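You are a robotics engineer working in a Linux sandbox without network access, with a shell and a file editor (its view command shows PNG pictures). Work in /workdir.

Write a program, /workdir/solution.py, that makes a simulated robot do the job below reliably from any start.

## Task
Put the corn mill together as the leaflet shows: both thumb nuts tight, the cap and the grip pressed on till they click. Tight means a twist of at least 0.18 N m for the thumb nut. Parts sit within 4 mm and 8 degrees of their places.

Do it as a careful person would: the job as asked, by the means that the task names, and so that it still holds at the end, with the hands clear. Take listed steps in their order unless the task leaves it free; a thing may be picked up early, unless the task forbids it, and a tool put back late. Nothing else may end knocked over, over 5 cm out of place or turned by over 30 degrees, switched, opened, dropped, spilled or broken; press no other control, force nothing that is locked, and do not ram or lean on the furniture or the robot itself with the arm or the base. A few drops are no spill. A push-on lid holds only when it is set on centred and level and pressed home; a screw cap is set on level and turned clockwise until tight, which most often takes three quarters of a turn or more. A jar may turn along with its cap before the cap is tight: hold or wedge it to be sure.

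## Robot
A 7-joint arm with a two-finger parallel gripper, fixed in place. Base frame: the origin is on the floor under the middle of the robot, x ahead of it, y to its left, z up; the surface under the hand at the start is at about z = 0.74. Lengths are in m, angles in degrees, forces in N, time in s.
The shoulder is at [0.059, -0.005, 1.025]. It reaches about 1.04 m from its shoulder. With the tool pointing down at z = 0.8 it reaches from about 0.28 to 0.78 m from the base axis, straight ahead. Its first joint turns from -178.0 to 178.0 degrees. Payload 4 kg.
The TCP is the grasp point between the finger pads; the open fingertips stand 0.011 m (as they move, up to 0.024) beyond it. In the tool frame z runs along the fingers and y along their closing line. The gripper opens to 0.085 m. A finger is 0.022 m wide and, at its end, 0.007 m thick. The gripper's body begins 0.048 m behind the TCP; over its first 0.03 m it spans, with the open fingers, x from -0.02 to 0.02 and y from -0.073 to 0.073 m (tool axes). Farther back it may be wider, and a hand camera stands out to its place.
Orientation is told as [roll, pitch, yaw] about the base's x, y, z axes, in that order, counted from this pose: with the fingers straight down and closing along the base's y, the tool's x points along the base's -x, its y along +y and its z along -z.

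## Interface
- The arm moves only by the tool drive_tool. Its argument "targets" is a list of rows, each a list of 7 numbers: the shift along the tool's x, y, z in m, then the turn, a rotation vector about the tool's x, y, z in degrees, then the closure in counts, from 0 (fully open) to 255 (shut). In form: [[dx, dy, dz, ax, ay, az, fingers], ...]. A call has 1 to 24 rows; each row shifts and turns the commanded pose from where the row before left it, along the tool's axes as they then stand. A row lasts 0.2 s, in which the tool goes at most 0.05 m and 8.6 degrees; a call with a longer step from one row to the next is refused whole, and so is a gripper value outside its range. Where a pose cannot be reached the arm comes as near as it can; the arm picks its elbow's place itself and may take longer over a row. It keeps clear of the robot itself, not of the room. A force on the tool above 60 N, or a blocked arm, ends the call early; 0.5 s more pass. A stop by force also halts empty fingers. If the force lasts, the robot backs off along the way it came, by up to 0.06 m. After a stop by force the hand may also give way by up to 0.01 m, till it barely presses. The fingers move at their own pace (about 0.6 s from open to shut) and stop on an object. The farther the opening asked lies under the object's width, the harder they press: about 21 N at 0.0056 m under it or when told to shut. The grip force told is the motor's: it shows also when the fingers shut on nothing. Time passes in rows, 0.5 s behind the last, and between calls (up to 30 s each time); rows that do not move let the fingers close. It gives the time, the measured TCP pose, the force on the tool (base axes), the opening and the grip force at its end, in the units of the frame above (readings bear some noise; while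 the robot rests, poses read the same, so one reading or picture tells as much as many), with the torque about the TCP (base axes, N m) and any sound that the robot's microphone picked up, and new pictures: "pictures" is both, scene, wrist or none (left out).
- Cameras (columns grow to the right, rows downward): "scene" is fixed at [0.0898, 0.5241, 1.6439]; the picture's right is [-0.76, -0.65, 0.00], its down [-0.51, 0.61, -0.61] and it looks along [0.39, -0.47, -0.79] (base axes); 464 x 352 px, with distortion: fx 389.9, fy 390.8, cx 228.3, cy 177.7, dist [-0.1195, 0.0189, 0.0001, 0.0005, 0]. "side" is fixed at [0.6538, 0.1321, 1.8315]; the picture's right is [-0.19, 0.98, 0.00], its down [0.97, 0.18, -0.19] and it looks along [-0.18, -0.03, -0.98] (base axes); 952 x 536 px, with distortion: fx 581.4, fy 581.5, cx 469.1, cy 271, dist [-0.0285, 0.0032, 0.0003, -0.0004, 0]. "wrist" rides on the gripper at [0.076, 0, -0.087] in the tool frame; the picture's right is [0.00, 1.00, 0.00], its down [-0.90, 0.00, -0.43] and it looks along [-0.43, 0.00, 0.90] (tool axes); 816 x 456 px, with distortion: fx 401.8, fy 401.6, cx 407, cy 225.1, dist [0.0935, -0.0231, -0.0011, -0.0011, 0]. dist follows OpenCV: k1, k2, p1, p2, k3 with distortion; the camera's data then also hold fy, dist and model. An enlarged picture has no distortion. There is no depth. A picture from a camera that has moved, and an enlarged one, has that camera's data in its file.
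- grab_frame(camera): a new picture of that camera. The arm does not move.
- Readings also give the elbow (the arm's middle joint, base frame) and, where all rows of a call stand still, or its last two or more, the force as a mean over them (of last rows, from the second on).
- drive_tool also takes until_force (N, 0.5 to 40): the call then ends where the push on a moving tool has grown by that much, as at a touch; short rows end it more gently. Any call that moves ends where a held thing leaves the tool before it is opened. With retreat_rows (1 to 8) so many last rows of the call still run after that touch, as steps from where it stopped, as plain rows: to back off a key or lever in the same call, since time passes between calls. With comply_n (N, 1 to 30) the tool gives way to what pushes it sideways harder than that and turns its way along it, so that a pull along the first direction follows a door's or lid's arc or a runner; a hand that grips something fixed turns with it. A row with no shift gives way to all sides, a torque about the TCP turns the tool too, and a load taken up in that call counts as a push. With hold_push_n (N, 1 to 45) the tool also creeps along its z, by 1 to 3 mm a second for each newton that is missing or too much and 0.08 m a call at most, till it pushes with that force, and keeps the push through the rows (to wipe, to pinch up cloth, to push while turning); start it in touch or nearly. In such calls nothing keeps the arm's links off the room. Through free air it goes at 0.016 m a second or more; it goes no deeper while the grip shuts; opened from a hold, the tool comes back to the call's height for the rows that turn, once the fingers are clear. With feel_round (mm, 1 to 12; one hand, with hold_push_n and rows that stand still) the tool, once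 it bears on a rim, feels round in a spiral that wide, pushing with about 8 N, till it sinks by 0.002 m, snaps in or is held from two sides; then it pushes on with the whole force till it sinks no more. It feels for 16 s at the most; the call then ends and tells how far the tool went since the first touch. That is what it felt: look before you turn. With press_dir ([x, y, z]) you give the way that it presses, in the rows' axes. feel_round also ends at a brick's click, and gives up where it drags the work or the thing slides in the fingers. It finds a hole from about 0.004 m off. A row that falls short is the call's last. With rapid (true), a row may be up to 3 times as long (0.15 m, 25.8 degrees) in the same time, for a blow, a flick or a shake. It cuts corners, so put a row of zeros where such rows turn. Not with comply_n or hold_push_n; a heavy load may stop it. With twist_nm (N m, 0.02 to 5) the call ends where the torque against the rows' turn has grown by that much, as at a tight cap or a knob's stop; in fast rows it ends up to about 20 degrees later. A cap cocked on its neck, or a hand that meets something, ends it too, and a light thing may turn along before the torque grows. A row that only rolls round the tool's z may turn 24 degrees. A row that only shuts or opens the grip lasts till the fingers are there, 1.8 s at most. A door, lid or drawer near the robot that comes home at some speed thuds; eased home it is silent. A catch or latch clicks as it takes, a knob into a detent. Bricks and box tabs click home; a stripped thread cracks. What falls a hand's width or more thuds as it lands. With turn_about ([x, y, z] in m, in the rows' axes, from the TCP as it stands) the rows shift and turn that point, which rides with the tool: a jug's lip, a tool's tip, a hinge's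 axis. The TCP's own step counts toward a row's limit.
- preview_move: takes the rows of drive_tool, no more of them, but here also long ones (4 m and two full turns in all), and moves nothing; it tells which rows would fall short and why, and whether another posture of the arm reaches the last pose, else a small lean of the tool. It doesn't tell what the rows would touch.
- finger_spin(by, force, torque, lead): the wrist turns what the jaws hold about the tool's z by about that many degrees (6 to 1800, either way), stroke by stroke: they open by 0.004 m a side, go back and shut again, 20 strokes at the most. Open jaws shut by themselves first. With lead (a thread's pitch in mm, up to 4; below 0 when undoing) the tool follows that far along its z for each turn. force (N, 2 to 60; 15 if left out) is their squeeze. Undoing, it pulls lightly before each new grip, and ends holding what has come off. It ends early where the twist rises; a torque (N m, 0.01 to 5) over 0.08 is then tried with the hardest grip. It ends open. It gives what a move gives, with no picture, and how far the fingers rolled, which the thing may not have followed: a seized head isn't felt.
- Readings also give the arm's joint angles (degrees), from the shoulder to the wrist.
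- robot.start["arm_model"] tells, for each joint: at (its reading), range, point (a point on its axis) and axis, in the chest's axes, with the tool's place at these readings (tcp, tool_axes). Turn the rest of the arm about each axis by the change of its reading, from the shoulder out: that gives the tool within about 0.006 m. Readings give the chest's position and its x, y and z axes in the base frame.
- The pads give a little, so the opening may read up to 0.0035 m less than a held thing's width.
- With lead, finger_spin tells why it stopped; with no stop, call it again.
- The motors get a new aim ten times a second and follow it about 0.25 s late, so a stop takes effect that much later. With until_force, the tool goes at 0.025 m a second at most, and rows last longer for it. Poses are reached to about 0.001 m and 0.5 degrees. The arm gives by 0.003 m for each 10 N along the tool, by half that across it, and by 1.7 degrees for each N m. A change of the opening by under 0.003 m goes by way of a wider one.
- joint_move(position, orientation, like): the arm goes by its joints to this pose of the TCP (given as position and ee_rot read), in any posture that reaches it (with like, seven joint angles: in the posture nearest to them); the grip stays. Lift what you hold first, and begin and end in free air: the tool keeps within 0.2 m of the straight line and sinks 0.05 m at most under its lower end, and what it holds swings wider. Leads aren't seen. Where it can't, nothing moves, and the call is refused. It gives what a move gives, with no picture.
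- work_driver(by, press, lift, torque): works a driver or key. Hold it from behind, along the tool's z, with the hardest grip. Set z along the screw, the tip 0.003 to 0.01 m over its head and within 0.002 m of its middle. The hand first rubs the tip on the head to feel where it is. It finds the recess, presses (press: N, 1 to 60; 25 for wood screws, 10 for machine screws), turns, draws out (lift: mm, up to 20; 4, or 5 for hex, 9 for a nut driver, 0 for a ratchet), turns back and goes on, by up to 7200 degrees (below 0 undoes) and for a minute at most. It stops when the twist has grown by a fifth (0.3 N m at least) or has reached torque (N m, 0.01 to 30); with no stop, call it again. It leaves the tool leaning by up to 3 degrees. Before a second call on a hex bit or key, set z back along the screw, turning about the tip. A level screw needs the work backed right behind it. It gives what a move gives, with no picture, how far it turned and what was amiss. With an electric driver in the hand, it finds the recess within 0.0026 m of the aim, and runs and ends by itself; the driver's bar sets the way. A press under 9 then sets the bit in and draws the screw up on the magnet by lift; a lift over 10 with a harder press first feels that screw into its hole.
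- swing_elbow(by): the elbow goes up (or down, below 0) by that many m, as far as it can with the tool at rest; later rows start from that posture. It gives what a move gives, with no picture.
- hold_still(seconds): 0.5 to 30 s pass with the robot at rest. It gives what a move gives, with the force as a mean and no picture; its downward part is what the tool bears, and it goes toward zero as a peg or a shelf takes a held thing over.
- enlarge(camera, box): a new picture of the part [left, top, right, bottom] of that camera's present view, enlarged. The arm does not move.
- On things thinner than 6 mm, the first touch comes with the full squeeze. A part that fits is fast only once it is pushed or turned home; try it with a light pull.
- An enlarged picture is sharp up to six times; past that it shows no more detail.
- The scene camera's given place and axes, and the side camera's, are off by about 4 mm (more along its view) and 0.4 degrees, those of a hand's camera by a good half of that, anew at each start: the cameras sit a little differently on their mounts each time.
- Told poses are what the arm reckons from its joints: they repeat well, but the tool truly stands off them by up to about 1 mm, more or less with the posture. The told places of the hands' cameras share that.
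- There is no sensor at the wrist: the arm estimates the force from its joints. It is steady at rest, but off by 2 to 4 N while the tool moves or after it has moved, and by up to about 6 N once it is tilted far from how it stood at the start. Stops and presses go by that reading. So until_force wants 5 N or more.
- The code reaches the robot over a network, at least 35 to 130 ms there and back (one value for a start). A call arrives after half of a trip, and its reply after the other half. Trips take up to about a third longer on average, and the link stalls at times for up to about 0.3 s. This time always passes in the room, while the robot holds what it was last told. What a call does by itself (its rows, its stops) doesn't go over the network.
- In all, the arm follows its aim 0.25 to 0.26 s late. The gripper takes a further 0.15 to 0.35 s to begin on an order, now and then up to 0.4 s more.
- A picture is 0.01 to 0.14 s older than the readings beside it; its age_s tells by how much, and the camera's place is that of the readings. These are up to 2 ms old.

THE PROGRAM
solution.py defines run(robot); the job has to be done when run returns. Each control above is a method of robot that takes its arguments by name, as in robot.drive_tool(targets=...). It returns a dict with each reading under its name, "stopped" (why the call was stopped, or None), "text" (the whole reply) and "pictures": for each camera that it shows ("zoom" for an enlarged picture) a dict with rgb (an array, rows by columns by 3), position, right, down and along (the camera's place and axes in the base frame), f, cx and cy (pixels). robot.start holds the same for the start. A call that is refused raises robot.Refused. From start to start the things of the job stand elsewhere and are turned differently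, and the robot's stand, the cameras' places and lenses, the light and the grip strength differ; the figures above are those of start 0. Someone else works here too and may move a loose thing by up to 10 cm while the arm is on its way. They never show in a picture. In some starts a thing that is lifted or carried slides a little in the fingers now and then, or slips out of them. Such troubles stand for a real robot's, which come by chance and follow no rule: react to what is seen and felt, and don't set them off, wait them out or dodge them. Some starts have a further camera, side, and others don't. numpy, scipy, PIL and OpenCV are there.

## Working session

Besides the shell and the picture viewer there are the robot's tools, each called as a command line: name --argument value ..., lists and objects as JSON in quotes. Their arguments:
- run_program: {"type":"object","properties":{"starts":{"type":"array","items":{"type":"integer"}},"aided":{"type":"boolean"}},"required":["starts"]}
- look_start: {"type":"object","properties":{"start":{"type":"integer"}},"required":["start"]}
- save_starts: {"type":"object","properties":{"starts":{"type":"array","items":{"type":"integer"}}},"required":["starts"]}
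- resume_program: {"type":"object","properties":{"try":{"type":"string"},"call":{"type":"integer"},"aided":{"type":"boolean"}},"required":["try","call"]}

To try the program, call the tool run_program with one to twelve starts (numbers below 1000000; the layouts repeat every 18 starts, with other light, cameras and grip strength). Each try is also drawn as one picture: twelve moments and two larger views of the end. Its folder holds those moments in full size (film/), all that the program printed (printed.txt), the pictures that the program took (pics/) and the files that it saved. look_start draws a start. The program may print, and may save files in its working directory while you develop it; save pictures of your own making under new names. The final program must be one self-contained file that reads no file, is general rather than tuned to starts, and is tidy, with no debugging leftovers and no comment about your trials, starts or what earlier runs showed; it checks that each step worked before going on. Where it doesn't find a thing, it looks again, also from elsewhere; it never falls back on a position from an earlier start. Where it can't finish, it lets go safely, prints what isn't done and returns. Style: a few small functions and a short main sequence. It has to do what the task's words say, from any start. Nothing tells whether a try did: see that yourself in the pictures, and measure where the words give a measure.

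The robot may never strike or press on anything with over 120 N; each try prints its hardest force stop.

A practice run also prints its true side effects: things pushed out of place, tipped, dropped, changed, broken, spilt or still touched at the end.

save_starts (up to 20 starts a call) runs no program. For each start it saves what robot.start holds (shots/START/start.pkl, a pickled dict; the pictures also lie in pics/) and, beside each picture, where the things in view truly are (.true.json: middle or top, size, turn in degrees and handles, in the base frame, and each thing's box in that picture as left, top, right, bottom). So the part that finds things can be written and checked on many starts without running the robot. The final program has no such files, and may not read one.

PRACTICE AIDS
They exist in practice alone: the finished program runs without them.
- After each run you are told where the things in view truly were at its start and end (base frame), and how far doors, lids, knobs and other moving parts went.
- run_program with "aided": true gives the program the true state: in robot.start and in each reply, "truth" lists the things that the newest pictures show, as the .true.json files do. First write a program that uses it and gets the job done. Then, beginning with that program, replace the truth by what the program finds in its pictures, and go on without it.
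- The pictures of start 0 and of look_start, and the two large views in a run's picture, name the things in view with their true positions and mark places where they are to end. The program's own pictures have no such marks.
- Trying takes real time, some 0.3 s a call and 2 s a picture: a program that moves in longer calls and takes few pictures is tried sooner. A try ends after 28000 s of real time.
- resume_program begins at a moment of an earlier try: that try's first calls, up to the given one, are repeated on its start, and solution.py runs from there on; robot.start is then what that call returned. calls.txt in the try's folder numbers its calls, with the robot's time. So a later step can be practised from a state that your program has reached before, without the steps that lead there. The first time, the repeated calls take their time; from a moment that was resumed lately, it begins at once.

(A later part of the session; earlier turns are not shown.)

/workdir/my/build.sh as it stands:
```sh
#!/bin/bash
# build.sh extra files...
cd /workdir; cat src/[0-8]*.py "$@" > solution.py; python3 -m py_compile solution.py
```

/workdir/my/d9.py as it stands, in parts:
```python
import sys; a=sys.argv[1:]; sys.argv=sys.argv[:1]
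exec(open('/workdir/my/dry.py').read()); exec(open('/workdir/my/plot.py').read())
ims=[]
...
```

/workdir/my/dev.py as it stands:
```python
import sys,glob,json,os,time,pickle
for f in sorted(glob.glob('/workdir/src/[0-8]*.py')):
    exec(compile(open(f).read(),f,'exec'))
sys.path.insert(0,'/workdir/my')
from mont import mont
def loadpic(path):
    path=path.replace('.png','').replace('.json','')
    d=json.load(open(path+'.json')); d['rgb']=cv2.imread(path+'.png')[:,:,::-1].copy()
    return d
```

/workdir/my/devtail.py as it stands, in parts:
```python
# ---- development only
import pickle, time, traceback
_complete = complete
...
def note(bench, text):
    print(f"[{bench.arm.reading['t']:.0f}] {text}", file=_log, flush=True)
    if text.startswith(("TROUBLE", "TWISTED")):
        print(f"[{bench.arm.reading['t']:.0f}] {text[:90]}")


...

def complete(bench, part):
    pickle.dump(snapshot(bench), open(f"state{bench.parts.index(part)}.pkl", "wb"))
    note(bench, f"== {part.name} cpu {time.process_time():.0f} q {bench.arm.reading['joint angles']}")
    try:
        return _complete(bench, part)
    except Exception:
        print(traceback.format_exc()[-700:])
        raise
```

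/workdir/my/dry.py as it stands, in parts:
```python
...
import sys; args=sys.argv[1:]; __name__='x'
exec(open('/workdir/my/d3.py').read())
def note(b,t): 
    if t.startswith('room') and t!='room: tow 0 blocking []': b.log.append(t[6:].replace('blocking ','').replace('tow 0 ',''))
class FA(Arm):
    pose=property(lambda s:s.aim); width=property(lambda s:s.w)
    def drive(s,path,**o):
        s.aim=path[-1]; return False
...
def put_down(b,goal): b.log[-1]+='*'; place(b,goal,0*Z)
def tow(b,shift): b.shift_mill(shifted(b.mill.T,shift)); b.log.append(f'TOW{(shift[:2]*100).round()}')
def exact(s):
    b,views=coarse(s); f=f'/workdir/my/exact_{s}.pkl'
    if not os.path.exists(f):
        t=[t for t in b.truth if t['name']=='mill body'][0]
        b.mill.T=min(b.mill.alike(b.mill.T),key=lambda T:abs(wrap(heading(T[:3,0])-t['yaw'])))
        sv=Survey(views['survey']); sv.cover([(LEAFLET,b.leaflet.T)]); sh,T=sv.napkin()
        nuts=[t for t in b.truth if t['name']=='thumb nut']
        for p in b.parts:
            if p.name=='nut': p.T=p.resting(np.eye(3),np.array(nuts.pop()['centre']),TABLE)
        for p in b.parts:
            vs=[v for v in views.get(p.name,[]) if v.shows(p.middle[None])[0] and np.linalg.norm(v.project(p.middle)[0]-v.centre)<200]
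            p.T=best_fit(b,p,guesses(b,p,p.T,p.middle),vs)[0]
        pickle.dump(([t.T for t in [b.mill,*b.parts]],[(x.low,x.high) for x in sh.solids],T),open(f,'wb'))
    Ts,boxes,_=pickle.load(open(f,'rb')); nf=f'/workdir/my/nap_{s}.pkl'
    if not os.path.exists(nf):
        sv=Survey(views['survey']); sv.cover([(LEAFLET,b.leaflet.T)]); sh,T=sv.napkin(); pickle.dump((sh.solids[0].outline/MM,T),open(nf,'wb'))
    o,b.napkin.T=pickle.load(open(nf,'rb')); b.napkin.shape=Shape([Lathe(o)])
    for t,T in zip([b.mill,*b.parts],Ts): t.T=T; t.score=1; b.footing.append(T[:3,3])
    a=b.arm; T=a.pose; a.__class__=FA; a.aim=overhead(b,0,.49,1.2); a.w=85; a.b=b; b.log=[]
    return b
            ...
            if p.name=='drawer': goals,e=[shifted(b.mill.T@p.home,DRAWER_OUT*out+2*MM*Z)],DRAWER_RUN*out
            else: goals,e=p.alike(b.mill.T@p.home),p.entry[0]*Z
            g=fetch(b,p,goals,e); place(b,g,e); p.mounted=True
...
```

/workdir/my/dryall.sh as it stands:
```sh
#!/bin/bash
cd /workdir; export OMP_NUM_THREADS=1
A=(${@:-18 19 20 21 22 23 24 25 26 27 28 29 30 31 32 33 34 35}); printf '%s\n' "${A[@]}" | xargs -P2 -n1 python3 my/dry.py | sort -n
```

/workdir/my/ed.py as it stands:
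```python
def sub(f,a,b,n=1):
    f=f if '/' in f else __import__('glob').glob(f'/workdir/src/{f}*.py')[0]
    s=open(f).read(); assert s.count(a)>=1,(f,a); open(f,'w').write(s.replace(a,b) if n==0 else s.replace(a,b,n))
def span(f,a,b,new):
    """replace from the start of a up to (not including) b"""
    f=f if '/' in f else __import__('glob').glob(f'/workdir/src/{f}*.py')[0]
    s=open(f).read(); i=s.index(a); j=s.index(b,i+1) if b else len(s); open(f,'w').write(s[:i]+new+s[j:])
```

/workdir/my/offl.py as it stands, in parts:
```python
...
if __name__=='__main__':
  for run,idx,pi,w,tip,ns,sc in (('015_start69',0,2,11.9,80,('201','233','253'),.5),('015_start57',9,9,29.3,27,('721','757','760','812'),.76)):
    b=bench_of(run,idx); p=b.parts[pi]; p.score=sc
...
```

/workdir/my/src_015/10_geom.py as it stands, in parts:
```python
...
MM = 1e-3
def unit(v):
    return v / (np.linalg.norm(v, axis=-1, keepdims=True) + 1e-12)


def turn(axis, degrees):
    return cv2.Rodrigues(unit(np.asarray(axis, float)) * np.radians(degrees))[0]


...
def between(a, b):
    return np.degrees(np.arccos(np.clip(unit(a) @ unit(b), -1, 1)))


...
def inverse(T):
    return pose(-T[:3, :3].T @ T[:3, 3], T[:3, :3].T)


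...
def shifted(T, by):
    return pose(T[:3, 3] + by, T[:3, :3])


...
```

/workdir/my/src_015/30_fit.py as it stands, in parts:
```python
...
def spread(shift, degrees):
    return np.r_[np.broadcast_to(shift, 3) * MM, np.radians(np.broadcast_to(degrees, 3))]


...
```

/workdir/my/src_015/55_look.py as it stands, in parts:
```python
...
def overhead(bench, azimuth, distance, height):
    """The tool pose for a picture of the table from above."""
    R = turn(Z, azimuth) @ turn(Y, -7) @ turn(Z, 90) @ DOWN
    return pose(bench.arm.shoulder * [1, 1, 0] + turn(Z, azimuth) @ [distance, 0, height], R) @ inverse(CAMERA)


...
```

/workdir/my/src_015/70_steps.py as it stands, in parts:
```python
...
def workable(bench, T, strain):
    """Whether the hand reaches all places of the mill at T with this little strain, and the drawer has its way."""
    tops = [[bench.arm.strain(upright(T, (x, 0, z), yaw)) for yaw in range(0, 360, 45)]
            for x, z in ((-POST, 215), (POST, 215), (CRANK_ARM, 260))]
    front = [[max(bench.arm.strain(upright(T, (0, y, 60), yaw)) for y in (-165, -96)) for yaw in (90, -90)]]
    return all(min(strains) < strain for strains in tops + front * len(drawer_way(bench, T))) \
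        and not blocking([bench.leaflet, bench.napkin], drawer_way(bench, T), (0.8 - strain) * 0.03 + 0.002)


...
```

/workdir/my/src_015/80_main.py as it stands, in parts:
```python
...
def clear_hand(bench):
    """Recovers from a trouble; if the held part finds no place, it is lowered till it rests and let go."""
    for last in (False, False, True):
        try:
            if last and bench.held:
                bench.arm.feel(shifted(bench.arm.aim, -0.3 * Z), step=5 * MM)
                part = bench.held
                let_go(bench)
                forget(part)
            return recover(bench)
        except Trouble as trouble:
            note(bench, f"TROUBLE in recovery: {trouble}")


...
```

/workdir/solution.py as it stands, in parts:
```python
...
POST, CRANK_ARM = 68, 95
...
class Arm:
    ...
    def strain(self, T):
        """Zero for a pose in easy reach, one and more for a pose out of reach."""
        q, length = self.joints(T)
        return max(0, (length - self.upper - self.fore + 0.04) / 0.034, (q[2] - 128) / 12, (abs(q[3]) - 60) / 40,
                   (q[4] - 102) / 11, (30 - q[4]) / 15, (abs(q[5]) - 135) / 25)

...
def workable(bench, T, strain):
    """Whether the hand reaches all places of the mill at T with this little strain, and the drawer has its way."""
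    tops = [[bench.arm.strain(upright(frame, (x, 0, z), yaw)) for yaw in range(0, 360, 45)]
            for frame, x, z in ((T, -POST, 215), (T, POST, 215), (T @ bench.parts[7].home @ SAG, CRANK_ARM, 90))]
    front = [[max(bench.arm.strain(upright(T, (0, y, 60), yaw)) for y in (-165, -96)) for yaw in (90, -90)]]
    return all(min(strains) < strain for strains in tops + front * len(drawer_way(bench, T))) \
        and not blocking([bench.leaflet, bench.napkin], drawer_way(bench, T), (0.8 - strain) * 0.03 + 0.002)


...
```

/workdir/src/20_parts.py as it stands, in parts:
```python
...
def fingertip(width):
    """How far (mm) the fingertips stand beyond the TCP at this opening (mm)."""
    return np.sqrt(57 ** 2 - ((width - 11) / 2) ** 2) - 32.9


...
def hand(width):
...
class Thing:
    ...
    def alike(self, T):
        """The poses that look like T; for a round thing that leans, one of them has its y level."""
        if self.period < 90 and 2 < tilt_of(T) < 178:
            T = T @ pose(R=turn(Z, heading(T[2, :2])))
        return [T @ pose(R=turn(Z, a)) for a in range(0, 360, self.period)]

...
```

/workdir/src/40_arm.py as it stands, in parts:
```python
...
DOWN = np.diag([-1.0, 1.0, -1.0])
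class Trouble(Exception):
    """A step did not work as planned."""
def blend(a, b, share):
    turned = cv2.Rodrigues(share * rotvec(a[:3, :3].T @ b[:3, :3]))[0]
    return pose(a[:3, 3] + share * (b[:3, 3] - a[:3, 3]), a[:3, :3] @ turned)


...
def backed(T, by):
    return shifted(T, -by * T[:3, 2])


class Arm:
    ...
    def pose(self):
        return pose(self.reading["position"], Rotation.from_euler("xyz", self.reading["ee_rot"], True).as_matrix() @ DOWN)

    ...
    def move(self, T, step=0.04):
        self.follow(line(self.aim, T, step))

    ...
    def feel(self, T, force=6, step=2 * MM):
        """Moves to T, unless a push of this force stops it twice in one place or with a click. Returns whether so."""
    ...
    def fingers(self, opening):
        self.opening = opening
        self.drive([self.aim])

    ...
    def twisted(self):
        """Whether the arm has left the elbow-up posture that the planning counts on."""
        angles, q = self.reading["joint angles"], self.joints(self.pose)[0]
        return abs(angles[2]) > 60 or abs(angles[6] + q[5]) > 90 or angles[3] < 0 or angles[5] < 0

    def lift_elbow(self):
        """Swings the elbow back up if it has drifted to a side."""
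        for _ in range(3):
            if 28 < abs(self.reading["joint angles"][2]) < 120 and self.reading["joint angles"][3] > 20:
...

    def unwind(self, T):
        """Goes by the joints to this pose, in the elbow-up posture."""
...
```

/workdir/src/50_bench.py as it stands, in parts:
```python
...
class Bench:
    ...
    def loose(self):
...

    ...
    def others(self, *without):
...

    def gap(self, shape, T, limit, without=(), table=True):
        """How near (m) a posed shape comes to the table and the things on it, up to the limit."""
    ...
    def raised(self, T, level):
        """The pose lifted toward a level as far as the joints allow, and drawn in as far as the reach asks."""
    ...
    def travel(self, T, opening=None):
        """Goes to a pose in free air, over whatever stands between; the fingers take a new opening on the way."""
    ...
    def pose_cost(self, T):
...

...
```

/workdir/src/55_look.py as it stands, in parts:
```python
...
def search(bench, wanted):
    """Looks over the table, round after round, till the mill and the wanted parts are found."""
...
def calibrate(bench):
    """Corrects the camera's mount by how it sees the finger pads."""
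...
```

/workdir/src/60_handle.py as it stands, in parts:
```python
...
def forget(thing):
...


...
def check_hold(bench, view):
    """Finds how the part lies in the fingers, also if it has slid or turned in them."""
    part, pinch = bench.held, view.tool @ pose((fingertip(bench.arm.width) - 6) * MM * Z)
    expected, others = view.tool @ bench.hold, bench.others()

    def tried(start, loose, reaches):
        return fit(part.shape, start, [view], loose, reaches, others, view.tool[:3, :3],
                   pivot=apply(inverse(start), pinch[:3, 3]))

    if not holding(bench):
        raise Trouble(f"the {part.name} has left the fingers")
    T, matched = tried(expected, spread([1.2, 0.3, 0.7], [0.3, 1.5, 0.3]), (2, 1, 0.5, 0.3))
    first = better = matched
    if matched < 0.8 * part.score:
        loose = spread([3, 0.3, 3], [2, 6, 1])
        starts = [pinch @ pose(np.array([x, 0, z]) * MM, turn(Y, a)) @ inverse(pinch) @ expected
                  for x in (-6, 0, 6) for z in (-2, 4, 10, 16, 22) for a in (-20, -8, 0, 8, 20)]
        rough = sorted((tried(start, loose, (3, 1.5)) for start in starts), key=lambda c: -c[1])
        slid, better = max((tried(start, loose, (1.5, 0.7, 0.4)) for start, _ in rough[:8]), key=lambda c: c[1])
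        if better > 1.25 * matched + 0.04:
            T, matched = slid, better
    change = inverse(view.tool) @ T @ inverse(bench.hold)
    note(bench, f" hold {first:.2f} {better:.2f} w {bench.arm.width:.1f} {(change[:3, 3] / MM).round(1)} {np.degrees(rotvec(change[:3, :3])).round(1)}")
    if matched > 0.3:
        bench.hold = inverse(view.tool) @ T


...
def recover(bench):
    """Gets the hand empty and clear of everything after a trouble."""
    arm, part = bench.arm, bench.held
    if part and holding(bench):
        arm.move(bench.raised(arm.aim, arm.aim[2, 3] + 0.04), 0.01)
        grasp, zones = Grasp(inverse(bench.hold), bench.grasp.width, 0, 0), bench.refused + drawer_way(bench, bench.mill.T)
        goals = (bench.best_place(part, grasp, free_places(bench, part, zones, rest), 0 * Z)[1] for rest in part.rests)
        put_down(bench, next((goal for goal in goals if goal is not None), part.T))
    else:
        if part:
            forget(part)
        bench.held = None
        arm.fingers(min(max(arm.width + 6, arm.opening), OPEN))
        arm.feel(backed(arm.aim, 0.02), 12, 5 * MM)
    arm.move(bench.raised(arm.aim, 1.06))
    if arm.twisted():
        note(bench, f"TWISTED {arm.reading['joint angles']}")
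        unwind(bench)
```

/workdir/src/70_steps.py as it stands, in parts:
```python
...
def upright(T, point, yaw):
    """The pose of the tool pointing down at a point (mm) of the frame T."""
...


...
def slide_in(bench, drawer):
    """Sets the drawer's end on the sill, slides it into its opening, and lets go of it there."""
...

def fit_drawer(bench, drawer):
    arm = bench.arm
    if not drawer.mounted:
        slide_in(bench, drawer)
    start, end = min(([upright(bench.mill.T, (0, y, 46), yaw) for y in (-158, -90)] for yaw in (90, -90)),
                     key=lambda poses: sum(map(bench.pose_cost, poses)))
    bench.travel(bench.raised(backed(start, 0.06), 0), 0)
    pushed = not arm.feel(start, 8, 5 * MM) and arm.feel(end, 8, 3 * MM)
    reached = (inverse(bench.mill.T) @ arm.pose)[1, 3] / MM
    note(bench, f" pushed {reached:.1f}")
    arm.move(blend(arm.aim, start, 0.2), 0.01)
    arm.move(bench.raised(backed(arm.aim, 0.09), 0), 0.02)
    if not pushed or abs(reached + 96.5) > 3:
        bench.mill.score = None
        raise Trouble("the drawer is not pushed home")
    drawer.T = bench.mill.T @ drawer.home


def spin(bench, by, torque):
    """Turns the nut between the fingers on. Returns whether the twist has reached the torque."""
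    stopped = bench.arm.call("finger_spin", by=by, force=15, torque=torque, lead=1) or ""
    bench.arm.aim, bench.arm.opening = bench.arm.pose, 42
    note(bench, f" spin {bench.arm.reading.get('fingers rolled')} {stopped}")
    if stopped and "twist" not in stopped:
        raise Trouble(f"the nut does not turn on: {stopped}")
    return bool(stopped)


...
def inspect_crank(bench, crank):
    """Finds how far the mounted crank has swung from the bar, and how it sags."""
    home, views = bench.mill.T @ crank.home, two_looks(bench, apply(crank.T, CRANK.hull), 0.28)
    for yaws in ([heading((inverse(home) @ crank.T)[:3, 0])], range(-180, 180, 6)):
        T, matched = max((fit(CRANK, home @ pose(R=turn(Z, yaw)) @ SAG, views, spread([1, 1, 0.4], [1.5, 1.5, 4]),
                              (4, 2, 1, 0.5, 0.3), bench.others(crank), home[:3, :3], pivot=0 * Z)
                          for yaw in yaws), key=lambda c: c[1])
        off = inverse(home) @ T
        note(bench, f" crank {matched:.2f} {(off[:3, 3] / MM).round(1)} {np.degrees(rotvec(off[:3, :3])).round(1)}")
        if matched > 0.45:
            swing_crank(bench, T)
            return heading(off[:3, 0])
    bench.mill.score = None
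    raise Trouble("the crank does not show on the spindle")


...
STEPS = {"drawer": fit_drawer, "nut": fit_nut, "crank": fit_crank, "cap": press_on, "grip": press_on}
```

```bash
cd /workdir && sed -i "s/29.3,27,('721','757','760','812')/29.3,24,('721','757','760')/; s/11.9,80,/11.9,74,/" my/offl.py && python3 my/offl.py; sed -i 's/spread(\[3, 0.3, 3\], \[2, 6, 1\])/spread([3, 0.3, 3], [4, 6, 1])/' src/60_handle.py; python3 my/offl.py
```

```text
 hold 0.52 0.52 w 11.9 [-0.5 -0.   0.4] [0.  0.2 0. ]
    201 0.1
 hold 0.35 0.51 w 11.9 [-2.3 -0.1 18.8] [0.4 2.2 0.1]
    233 3.7
 hold 0.38 0.56 w 11.9 [ 0.2 -0.1 22.6] [ 0.3  0.9 -0. ]
    253 3.5
 hold 0.82 0.82 w 29.3 [0.3 0.  0.4] [-0.  -0.5  0. ]
    721 0.1
 hold 0.46 0.63 w 29.3 [ 6.6 -0.   2.1] [ -0.1 -26.5   0. ]
    757 2.5
 hold 0.48 0.79 w 29.3 [-0.   2.4 -1. ] [ 7.8 -0.6  0.1]
    760 2.5
 hold 0.52 0.52 w 11.9 [-0.5 -0.   0.4] [0.  0.2 0. ]
    201 0.1
 hold 0.35 0.50 w 11.9 [-2.3 -0.1 18.7] [0.4 2.2 0. ]
    233 3.7
 hold 0.38 0.56 w 11.9 [ 0.3 -0.1 22.5] [ 0.3  0.8 -0. ]
    253 3.6
 hold 0.82 0.82 w 29.3 [0.3 0.  0.4] [-0.  -0.5  0. ]
    721 0.1
 hold 0.46 0.76 w 29.3 [ 0.9  2.8 -1.8] [ 8.5 -1.1 -0.1]
    757 2.5
 hold 0.48 0.82 w 29.3 [ 0.2  2.7 -1.2] [ 8.3 -0.7 -0.1]
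    760 2.4
```

```bash
cd /workdir && cat > /tmp/e4.py <<'EOF'
import sys; sys.path.insert(0,'/workdir/my')
from ed import *
span('70','def fit_drawer(','def spin(','''def fit_drawer(bench, drawer):
    """Slides the drawer in, and pushes it home with the backs of the shut fingers."""
    arm, again = bench.arm, drawer.mounted
    if not again:
        slide_in(bench, drawer)
    start, end = min(([upright(bench.mill.T, (0, y, 46), yaw) for y in (-158, -90)] for yaw in (90, -90)),
                     key=lambda poses: sum(map(bench.pose_cost, poses)))
    bench.travel(bench.raised(backed(start, 0.06), 0), 0)
    if not arm.feel(start, 8, 5 * MM):
        arm.feel(end, 8, 3 * MM)
    beyond = (inverse(bench.mill.T) @ arm.pose)[1, 3] + 96.5 * MM
    note(bench, f" pushed {beyond / MM:.1f}")
    arm.move(blend(arm.aim, start, 0.2), 0.01)
    arm.move(bench.raised(backed(arm.aim, 0.09), 0), 0.02)
    if abs(beyond) > 3 * MM:
        bench.mill.score = None
        if again and beyond > 0:
            forget(drawer)
        raise Trouble("the drawer is not pushed home")
    drawer.T = bench.mill.T @ drawer.home


''')
sub('70','spread([1, 1, 0.4], [1.5, 1.5, 4])','spread([1, 1, 0.4], [0.4, 1.5, 4])')
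sub('70','(4, 2, 1, 0.5, 0.3), bench.others(crank), home[:3, :3], pivot=0 * Z)','(4, 2, 1, 0.5, 0.3), bench.others(crank), home[:3, :3] @ turn(Z, yaw), pivot=0 * Z)')
span('60','    arm.move(bench.raised(arm.aim, 1.06))',None,'''    arm.move(bench.raised(arm.aim, 1.06))


''')
span('80','def complete(',None,'''def complete(bench, part):
    """Puts one part in its place, looking anew after each trouble. Returns whether that worked."""
    bench.arm.clicked = False
    for _ in range(8):
        try:
            bench.arm.lift_elbow()
            if bench.arm.twisted():
                note(bench, f"TWISTED {bench.arm.reading['joint angles']}")
                unwind(bench)
            if not all(thing.score for thing in (bench.mill, *bench.loose())):
                search(bench, [part, *bench.loose()])
            STEPS.get(part.name, set_on)(bench, part)
            return True
        except Exception as trouble:
            note(bench, f"TROUBLE {trouble}")
            clear_hand(bench)
    return False


def run(robot):
    bench = Bench(robot)
    calibrate(bench)
    for index, part in enumerate(bench.parts):
        if not complete(bench, part):
            print("Not done:", ", ".join(p.name for p in bench.parts[index:]))
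            break
    else:
        print("The mill is put together.")
    clear_hand(bench)
''')
sub('80','        except Trouble as trouble:\n            note(bench, f"TROUBLE in','        except Exception as trouble:\n            note(bench, f"TROUBLE in')
sub('/workdir/my/devtail.py','''    if text.startswith(("TROUBLE", "TWISTED")):
''','''    if text.startswith("TROUBLE") and not isinstance(sys.exc_info()[1], Trouble):
        print(traceback.format_exc(), file=_log, flush=True)
        text = "TROUBLE BUG " + text
    if text.startswith(("TROUBLE", "TWISTED")):
''')
sub('/workdir/my/devtail.py','import pickle, time','import pickle, sys, time')
sub('/workdir/my/dry.py','a.aim=overhead(b,0,.49,1.2)','a.aim=pose([.5,0,1.1],turn(Z,90)@DOWN)')
sub('/workdir/my/dry.py',"    def drive(s,path","    def lift_elbow(s): pass\n    def drive(s,path")
sub('/workdir/my/dry.py',"            else: goals,e=p.alike(b.mill.T@p.home),p.entry[0]*Z","""            elif p.name=='grip':
                H=b.mill.T@b.parts[7].home@pose(R=turn(Y,3.4))@inverse(b.parts[7].home)@p.home; goals,e=p.alike(H),p.entry[0]*H[:3,2]
            else: goals,e=p.alike(b.mill.T@p.home),p.entry[0]*Z""")
sub('/workdir/my/dry.py',"def tow(b,shift): ","""def tow(b,shift):
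    tools = [T for yaw in range(0, 360, 10) for T in [upright(b.mill.T, (0, 0, 83.5 + fingertip(72)), yaw)]
             if all(b.gap(hand(85), backed(T, up), 4 * MM) >= 4 * MM for up in (0, 0.03))]
    T = min(tools, key=lambda T: b.pose_cost(T) + b.pose_cost(shifted(T, shift)) + 4 * abs(T[:3, 0] @ unit(shift)))
    b.log.append(f'[{len(tools)} tools, off {90-between(T[:3,0],shift):.0f} cost {b.pose_cost(T):.1f}]')
    """)
EOF
python3 /tmp/e4.py; grep -n "overhead" my/*.py | grep -v "sol_015\|exp7" | head; time my/dryall.sh 2>&1 | cut -c1-420
```

```text
0 drawer(0.2,w56) ring(0.9) spindle(0.4) hopper(1.1,L-24,t24>24) bar(0.7) nut(0.4) nut(1.7,L-24,t8>24)* nut(0.4) crank(0.4,w24) cap(0.5) grip(4.1,L45,t39>45)* grip(0.1) 24s
1 tow 6 ['grip', 'nut'] grip(0.1)* tow 6 ['nut'] nut(0.1)* tow 6 [] [16 tools, off 1 cost 0.0] TOW[-6. -1.] drawer(0.2,w56) ring(0.9) spindle(0.5,L12,t12>12) hopper(1.2,L-24,t24>24) bar(0.7) nut(0.4) nut(0.4) crank(0.3,L-12,w24,t7>12) cap(0.9,L12,t12>12)* cap(0.1) grip(0.1) 16s
2 tow 10 ['crank', 'ring', 'crank'] crank(0.1,w24)* tow 10 ['ring'] ring(0.2)* tow 10 [] [16 tools, off 20 cost 0.0] TOW[-10.  -0.] drawer(0.2,w56) ring(0.9) spindle(0.3) hopper(0.8,L-24,t10>24) bar(1.8,L-24,t35>24) nut(0.4) nut(0.4) crank(0.3,w24) cap(0.5) grip(0.3,L12,t12>9) 18s
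3 ['nut'] nut(0.1)* drawer(1.7,w3.6)* drawer(0.2,w56)* drawer(0.2,w56) ring(0.9) spindle(0.3) hopper(1.1,L-24,t24>24) bar(0.7) nut(1.0,L12,t12>12)* nut(0.4) nut(0.4) crank(0.7,L12,w24,t12>12) cap(8.5,L60,t30>60)* cap(0.1) grip(0.3) 24s
4 ['nut'] nut(0.1)* drawer(2.2,L-12,w56,t4>12) ring(0.9) spindle(1.7,L24,t24>24) hopper(0.8,L-24,t7>24) bar(0.4,L-12,t12>12) nut(0.4) nut(0.4) crank(0.4,w24) cap(0.2) grip(0.1) 15s
5 ['ring'] ring(0.1)* drawer(0.2,w56) ring(0.9) spindle(0.3) hopper(0.8,L24,t12>24) bar(0.6,L12,t7>12) nut(0.4) nut(0.4) crank(0.4,w24) cap(0.5) grip(0.1) 14s
6 tow 6 ['grip'] grip(0.1)* tow 6 [] [16 tools, off 18 cost 0.0] TOW[-6. -1.] drawer(0.2,w56) ring(0.9) spindle(0.3) hopper(1.8,L35,t21>35) bar(0.7) nut(0.4) nut(6.7,L60,t12>60)* nut(0.4) crank(0.3,L12,w24,t12>12) cap(0.5) grip(0.1) 17s
7 tow 3 ['spindle', 'crank', 'drawer'] spindle(0.3)* tow 3 ['crank', 'drawer'] crank(0.4,w24,t11>0)* tow 3 ['drawer'] drawer(0.4,L-12,w56,t4>12)* tow 3 [] [16 tools, off 13 cost 0.0] TOW[-3.  1.] drawer(0.8,L-12,w56,t12>12) ring(0.9) spindle(0.3) hopper(1.1,L24,t24>24) bar(0.1) nut(0.4) nut(1.1,L12,t12>12)* nut(0.4) crank(0.1,w24) cap(0.6) grip(0.3,L12,t12>9) 23s
8 ring(0.4,L-12,t12>12)* cap(7.3,L-45,t45>45)* drawer(0.3,w56) ring(0.9) spindle(4.5,L-90,t7>7)* spindle(7.6,L-45,t52>45)* spindle(0.3) hopper(1.1,L-24,t24>24) bar(2.9,L-24,t16>24) nut(0.4) nut(2.6,L24,t24>24)* nut(0.4) crank(0.5,w24) cap(0.1) grip(0.1) 65s
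9 ['ring'] ring(0.2)* drawer(0.2,w56) ring(0.9) spindle(5.1,L-90,t16>7)* spindle(8.1,L-45,t52>45)* spindle(0.3) hopper(1.1,L-24,t24>24) bar(0.7) nut(0.4) nut(0.4) crank(0.4,w24) cap(0.1) grip(0.1) 33s
10 drawer(0.3,w56,t9>0) ring(0.9) spindle(0.3) hopper(1.1,L24,t24>24) bar(0.7) nut(4.8,L45,t14>45)* nut(0.4) nut(5.0,L-45,t15>45)* nut(0.4) crank(0.1,w24) cap(0.5) grip(4.0,L-45,t41>45)* grip(0.1) 17s
11 ['spindle', 'crank'] spindle(0.3)* ['crank'] crank(0.3,L12,w24,t12>12)* drawer(0.2,w56) ring(0.9) spindle(0.3) hopper(1.1,L24,t24>24) bar(0.1) nut(0.4) nut(0.4) crank(0.1,w24) cap(0.3) grip(0.1) 15s
12 drawer(0.2,w56) ring(0.9) spindle(0.3) hopper(1.1,L24,t24>24) bar(0.6) nut(1.0) nut(0.4) crank(0.4,w24) cap(0.1) grip(0.1) 12s
13 tow 9 ['crank'] crank(0.2,w24)* tow 9 [] [16 tools, off 29 cost 0.0] TOW[-9. -2.] drawer(0.7,w56) ring(0.9) spindle(0.3) hopper(0.9,L-24,t7>24) bar(0.8) nut(0.5) nut(3.3,L-35,t3>35)* nut(0.4) crank(0.1,w24) cap(0.6,L12,t12>12)* cap(0.1) grip(0.1) 33s
14 ['nut'] nut(0.1)* drawer(2.4,L12,w56,t12>12) ring(0.9) spindle(0.3) hopper(1.9,L35,t23>35) bar(0.8) nut(0.4) nut(0.4) crank(0.1,w24) cap(0.1) grip(1.0,L-24,t24>21) 26s
15 tow 8 ['spindle', 'spindle'] spindle(0.3)* tow 8 [] [16 tools, off 13 cost 0.0] TOW[-6.  5.] drawer(0.2,w56) ring(1.6,L-12,t3>12) spindle(0.3) hopper(1.1,L24,t24>24) bar(8.9,L45,skew,t39>45)* bar(0.1) nut(0.4) nut(0.4) crank(0.5,w24) cap(7.4,L60,t30>60)* cap(0.1) grip(0.1) 26s
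16 ['nut'] nut(0.1)* crank(6.4,L12,w7,t12>12)* drawer(0.2,w56) ring(0.9) spindle(0.3) hopper(1.1,L24,t24>24) bar(0.2) nut(0.4) nut(0.5) crank(0.5,w24) cap(0.5) grip(0.3,L12,t12>9) 21s
17 ['nut', 'grip'] nut(0.2)* ['grip'] grip(0.1)* drawer(0.2,w56) ring(0.9) spindle(0.3) hopper(1.1,L24,t24>24) bar(0.7) nut(1.0,L-12,t12>12)* nut(0.4) nut(0.4) crank(0.4,w24) cap(0.5) grip(0.1) 20s
real	3m54.980s
user	7m22.849s
sys	0m1.684s
```

```bash
cd /workdir && cat > /tmp/e5.py <<'EOF'
import sys; sys.path.insert(0,'/workdir/my')
from ed import *
span('70','    tops = [[bench.arm.strain','    front = ','''    tops = [[bench.arm.strain(upright(T, (x, 0, z), yaw)) for yaw in range(0, 360, 45)]
            for x, z in ((-POST, 215), (POST, 215), (CRANK_ARM, 260))]
''')
EOF
python3 /tmp/e5.py; my/dryall.sh 24 25 19 | cut -c1-330; my/build.sh my/devtail.py; cp solution.py my/sol_019.py
```

```text
1 tow 4 ['grip'] grip(0.1)* tow 4 [] [16 tools, off 4 cost 0.0] TOW[-4. -1.] drawer(0.2,w56) ring(0.9) spindle(0.5,L12,t12>12) hopper(1.2,L-24,t24>24) bar(0.7) nut(0.4) nut(0.4) crank(0.3,L-12,w24,t7>12) cap(0.9,L12,t12>12)* cap(0.1) grip(0.3,L12,t12>9) 15s
6 tow 4 ['grip'] grip(0.1)* tow 4 [] [16 tools, off 18 cost 0.0] TOW[-4. -0.] drawer(0.2,w56) ring(0.9) spindle(0.3) hopper(1.8,L35,t21>35) bar(0.7) nut(0.4) nut(7.2,L60,t12>60)* nut(0.4) crank(0.3,L12,w24,t12>12) cap(0.5) grip(0.3,L12,t12>8) 17s
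7 ['spindle', 'crank'] spindle(0.3)* ['crank'] crank(0.4,w24,t11>0)* drawer(0.8,L-12,w56,t4>12) ring(0.9) spindle(0.3) hopper(1.1,L24,t24>24) bar(0.1) nut(0.4) nut(1.1,L12,t12>12)* nut(0.4) crank(0.1,w24) cap(0.6) grip(0.3,L12,t12>9) 20s
```

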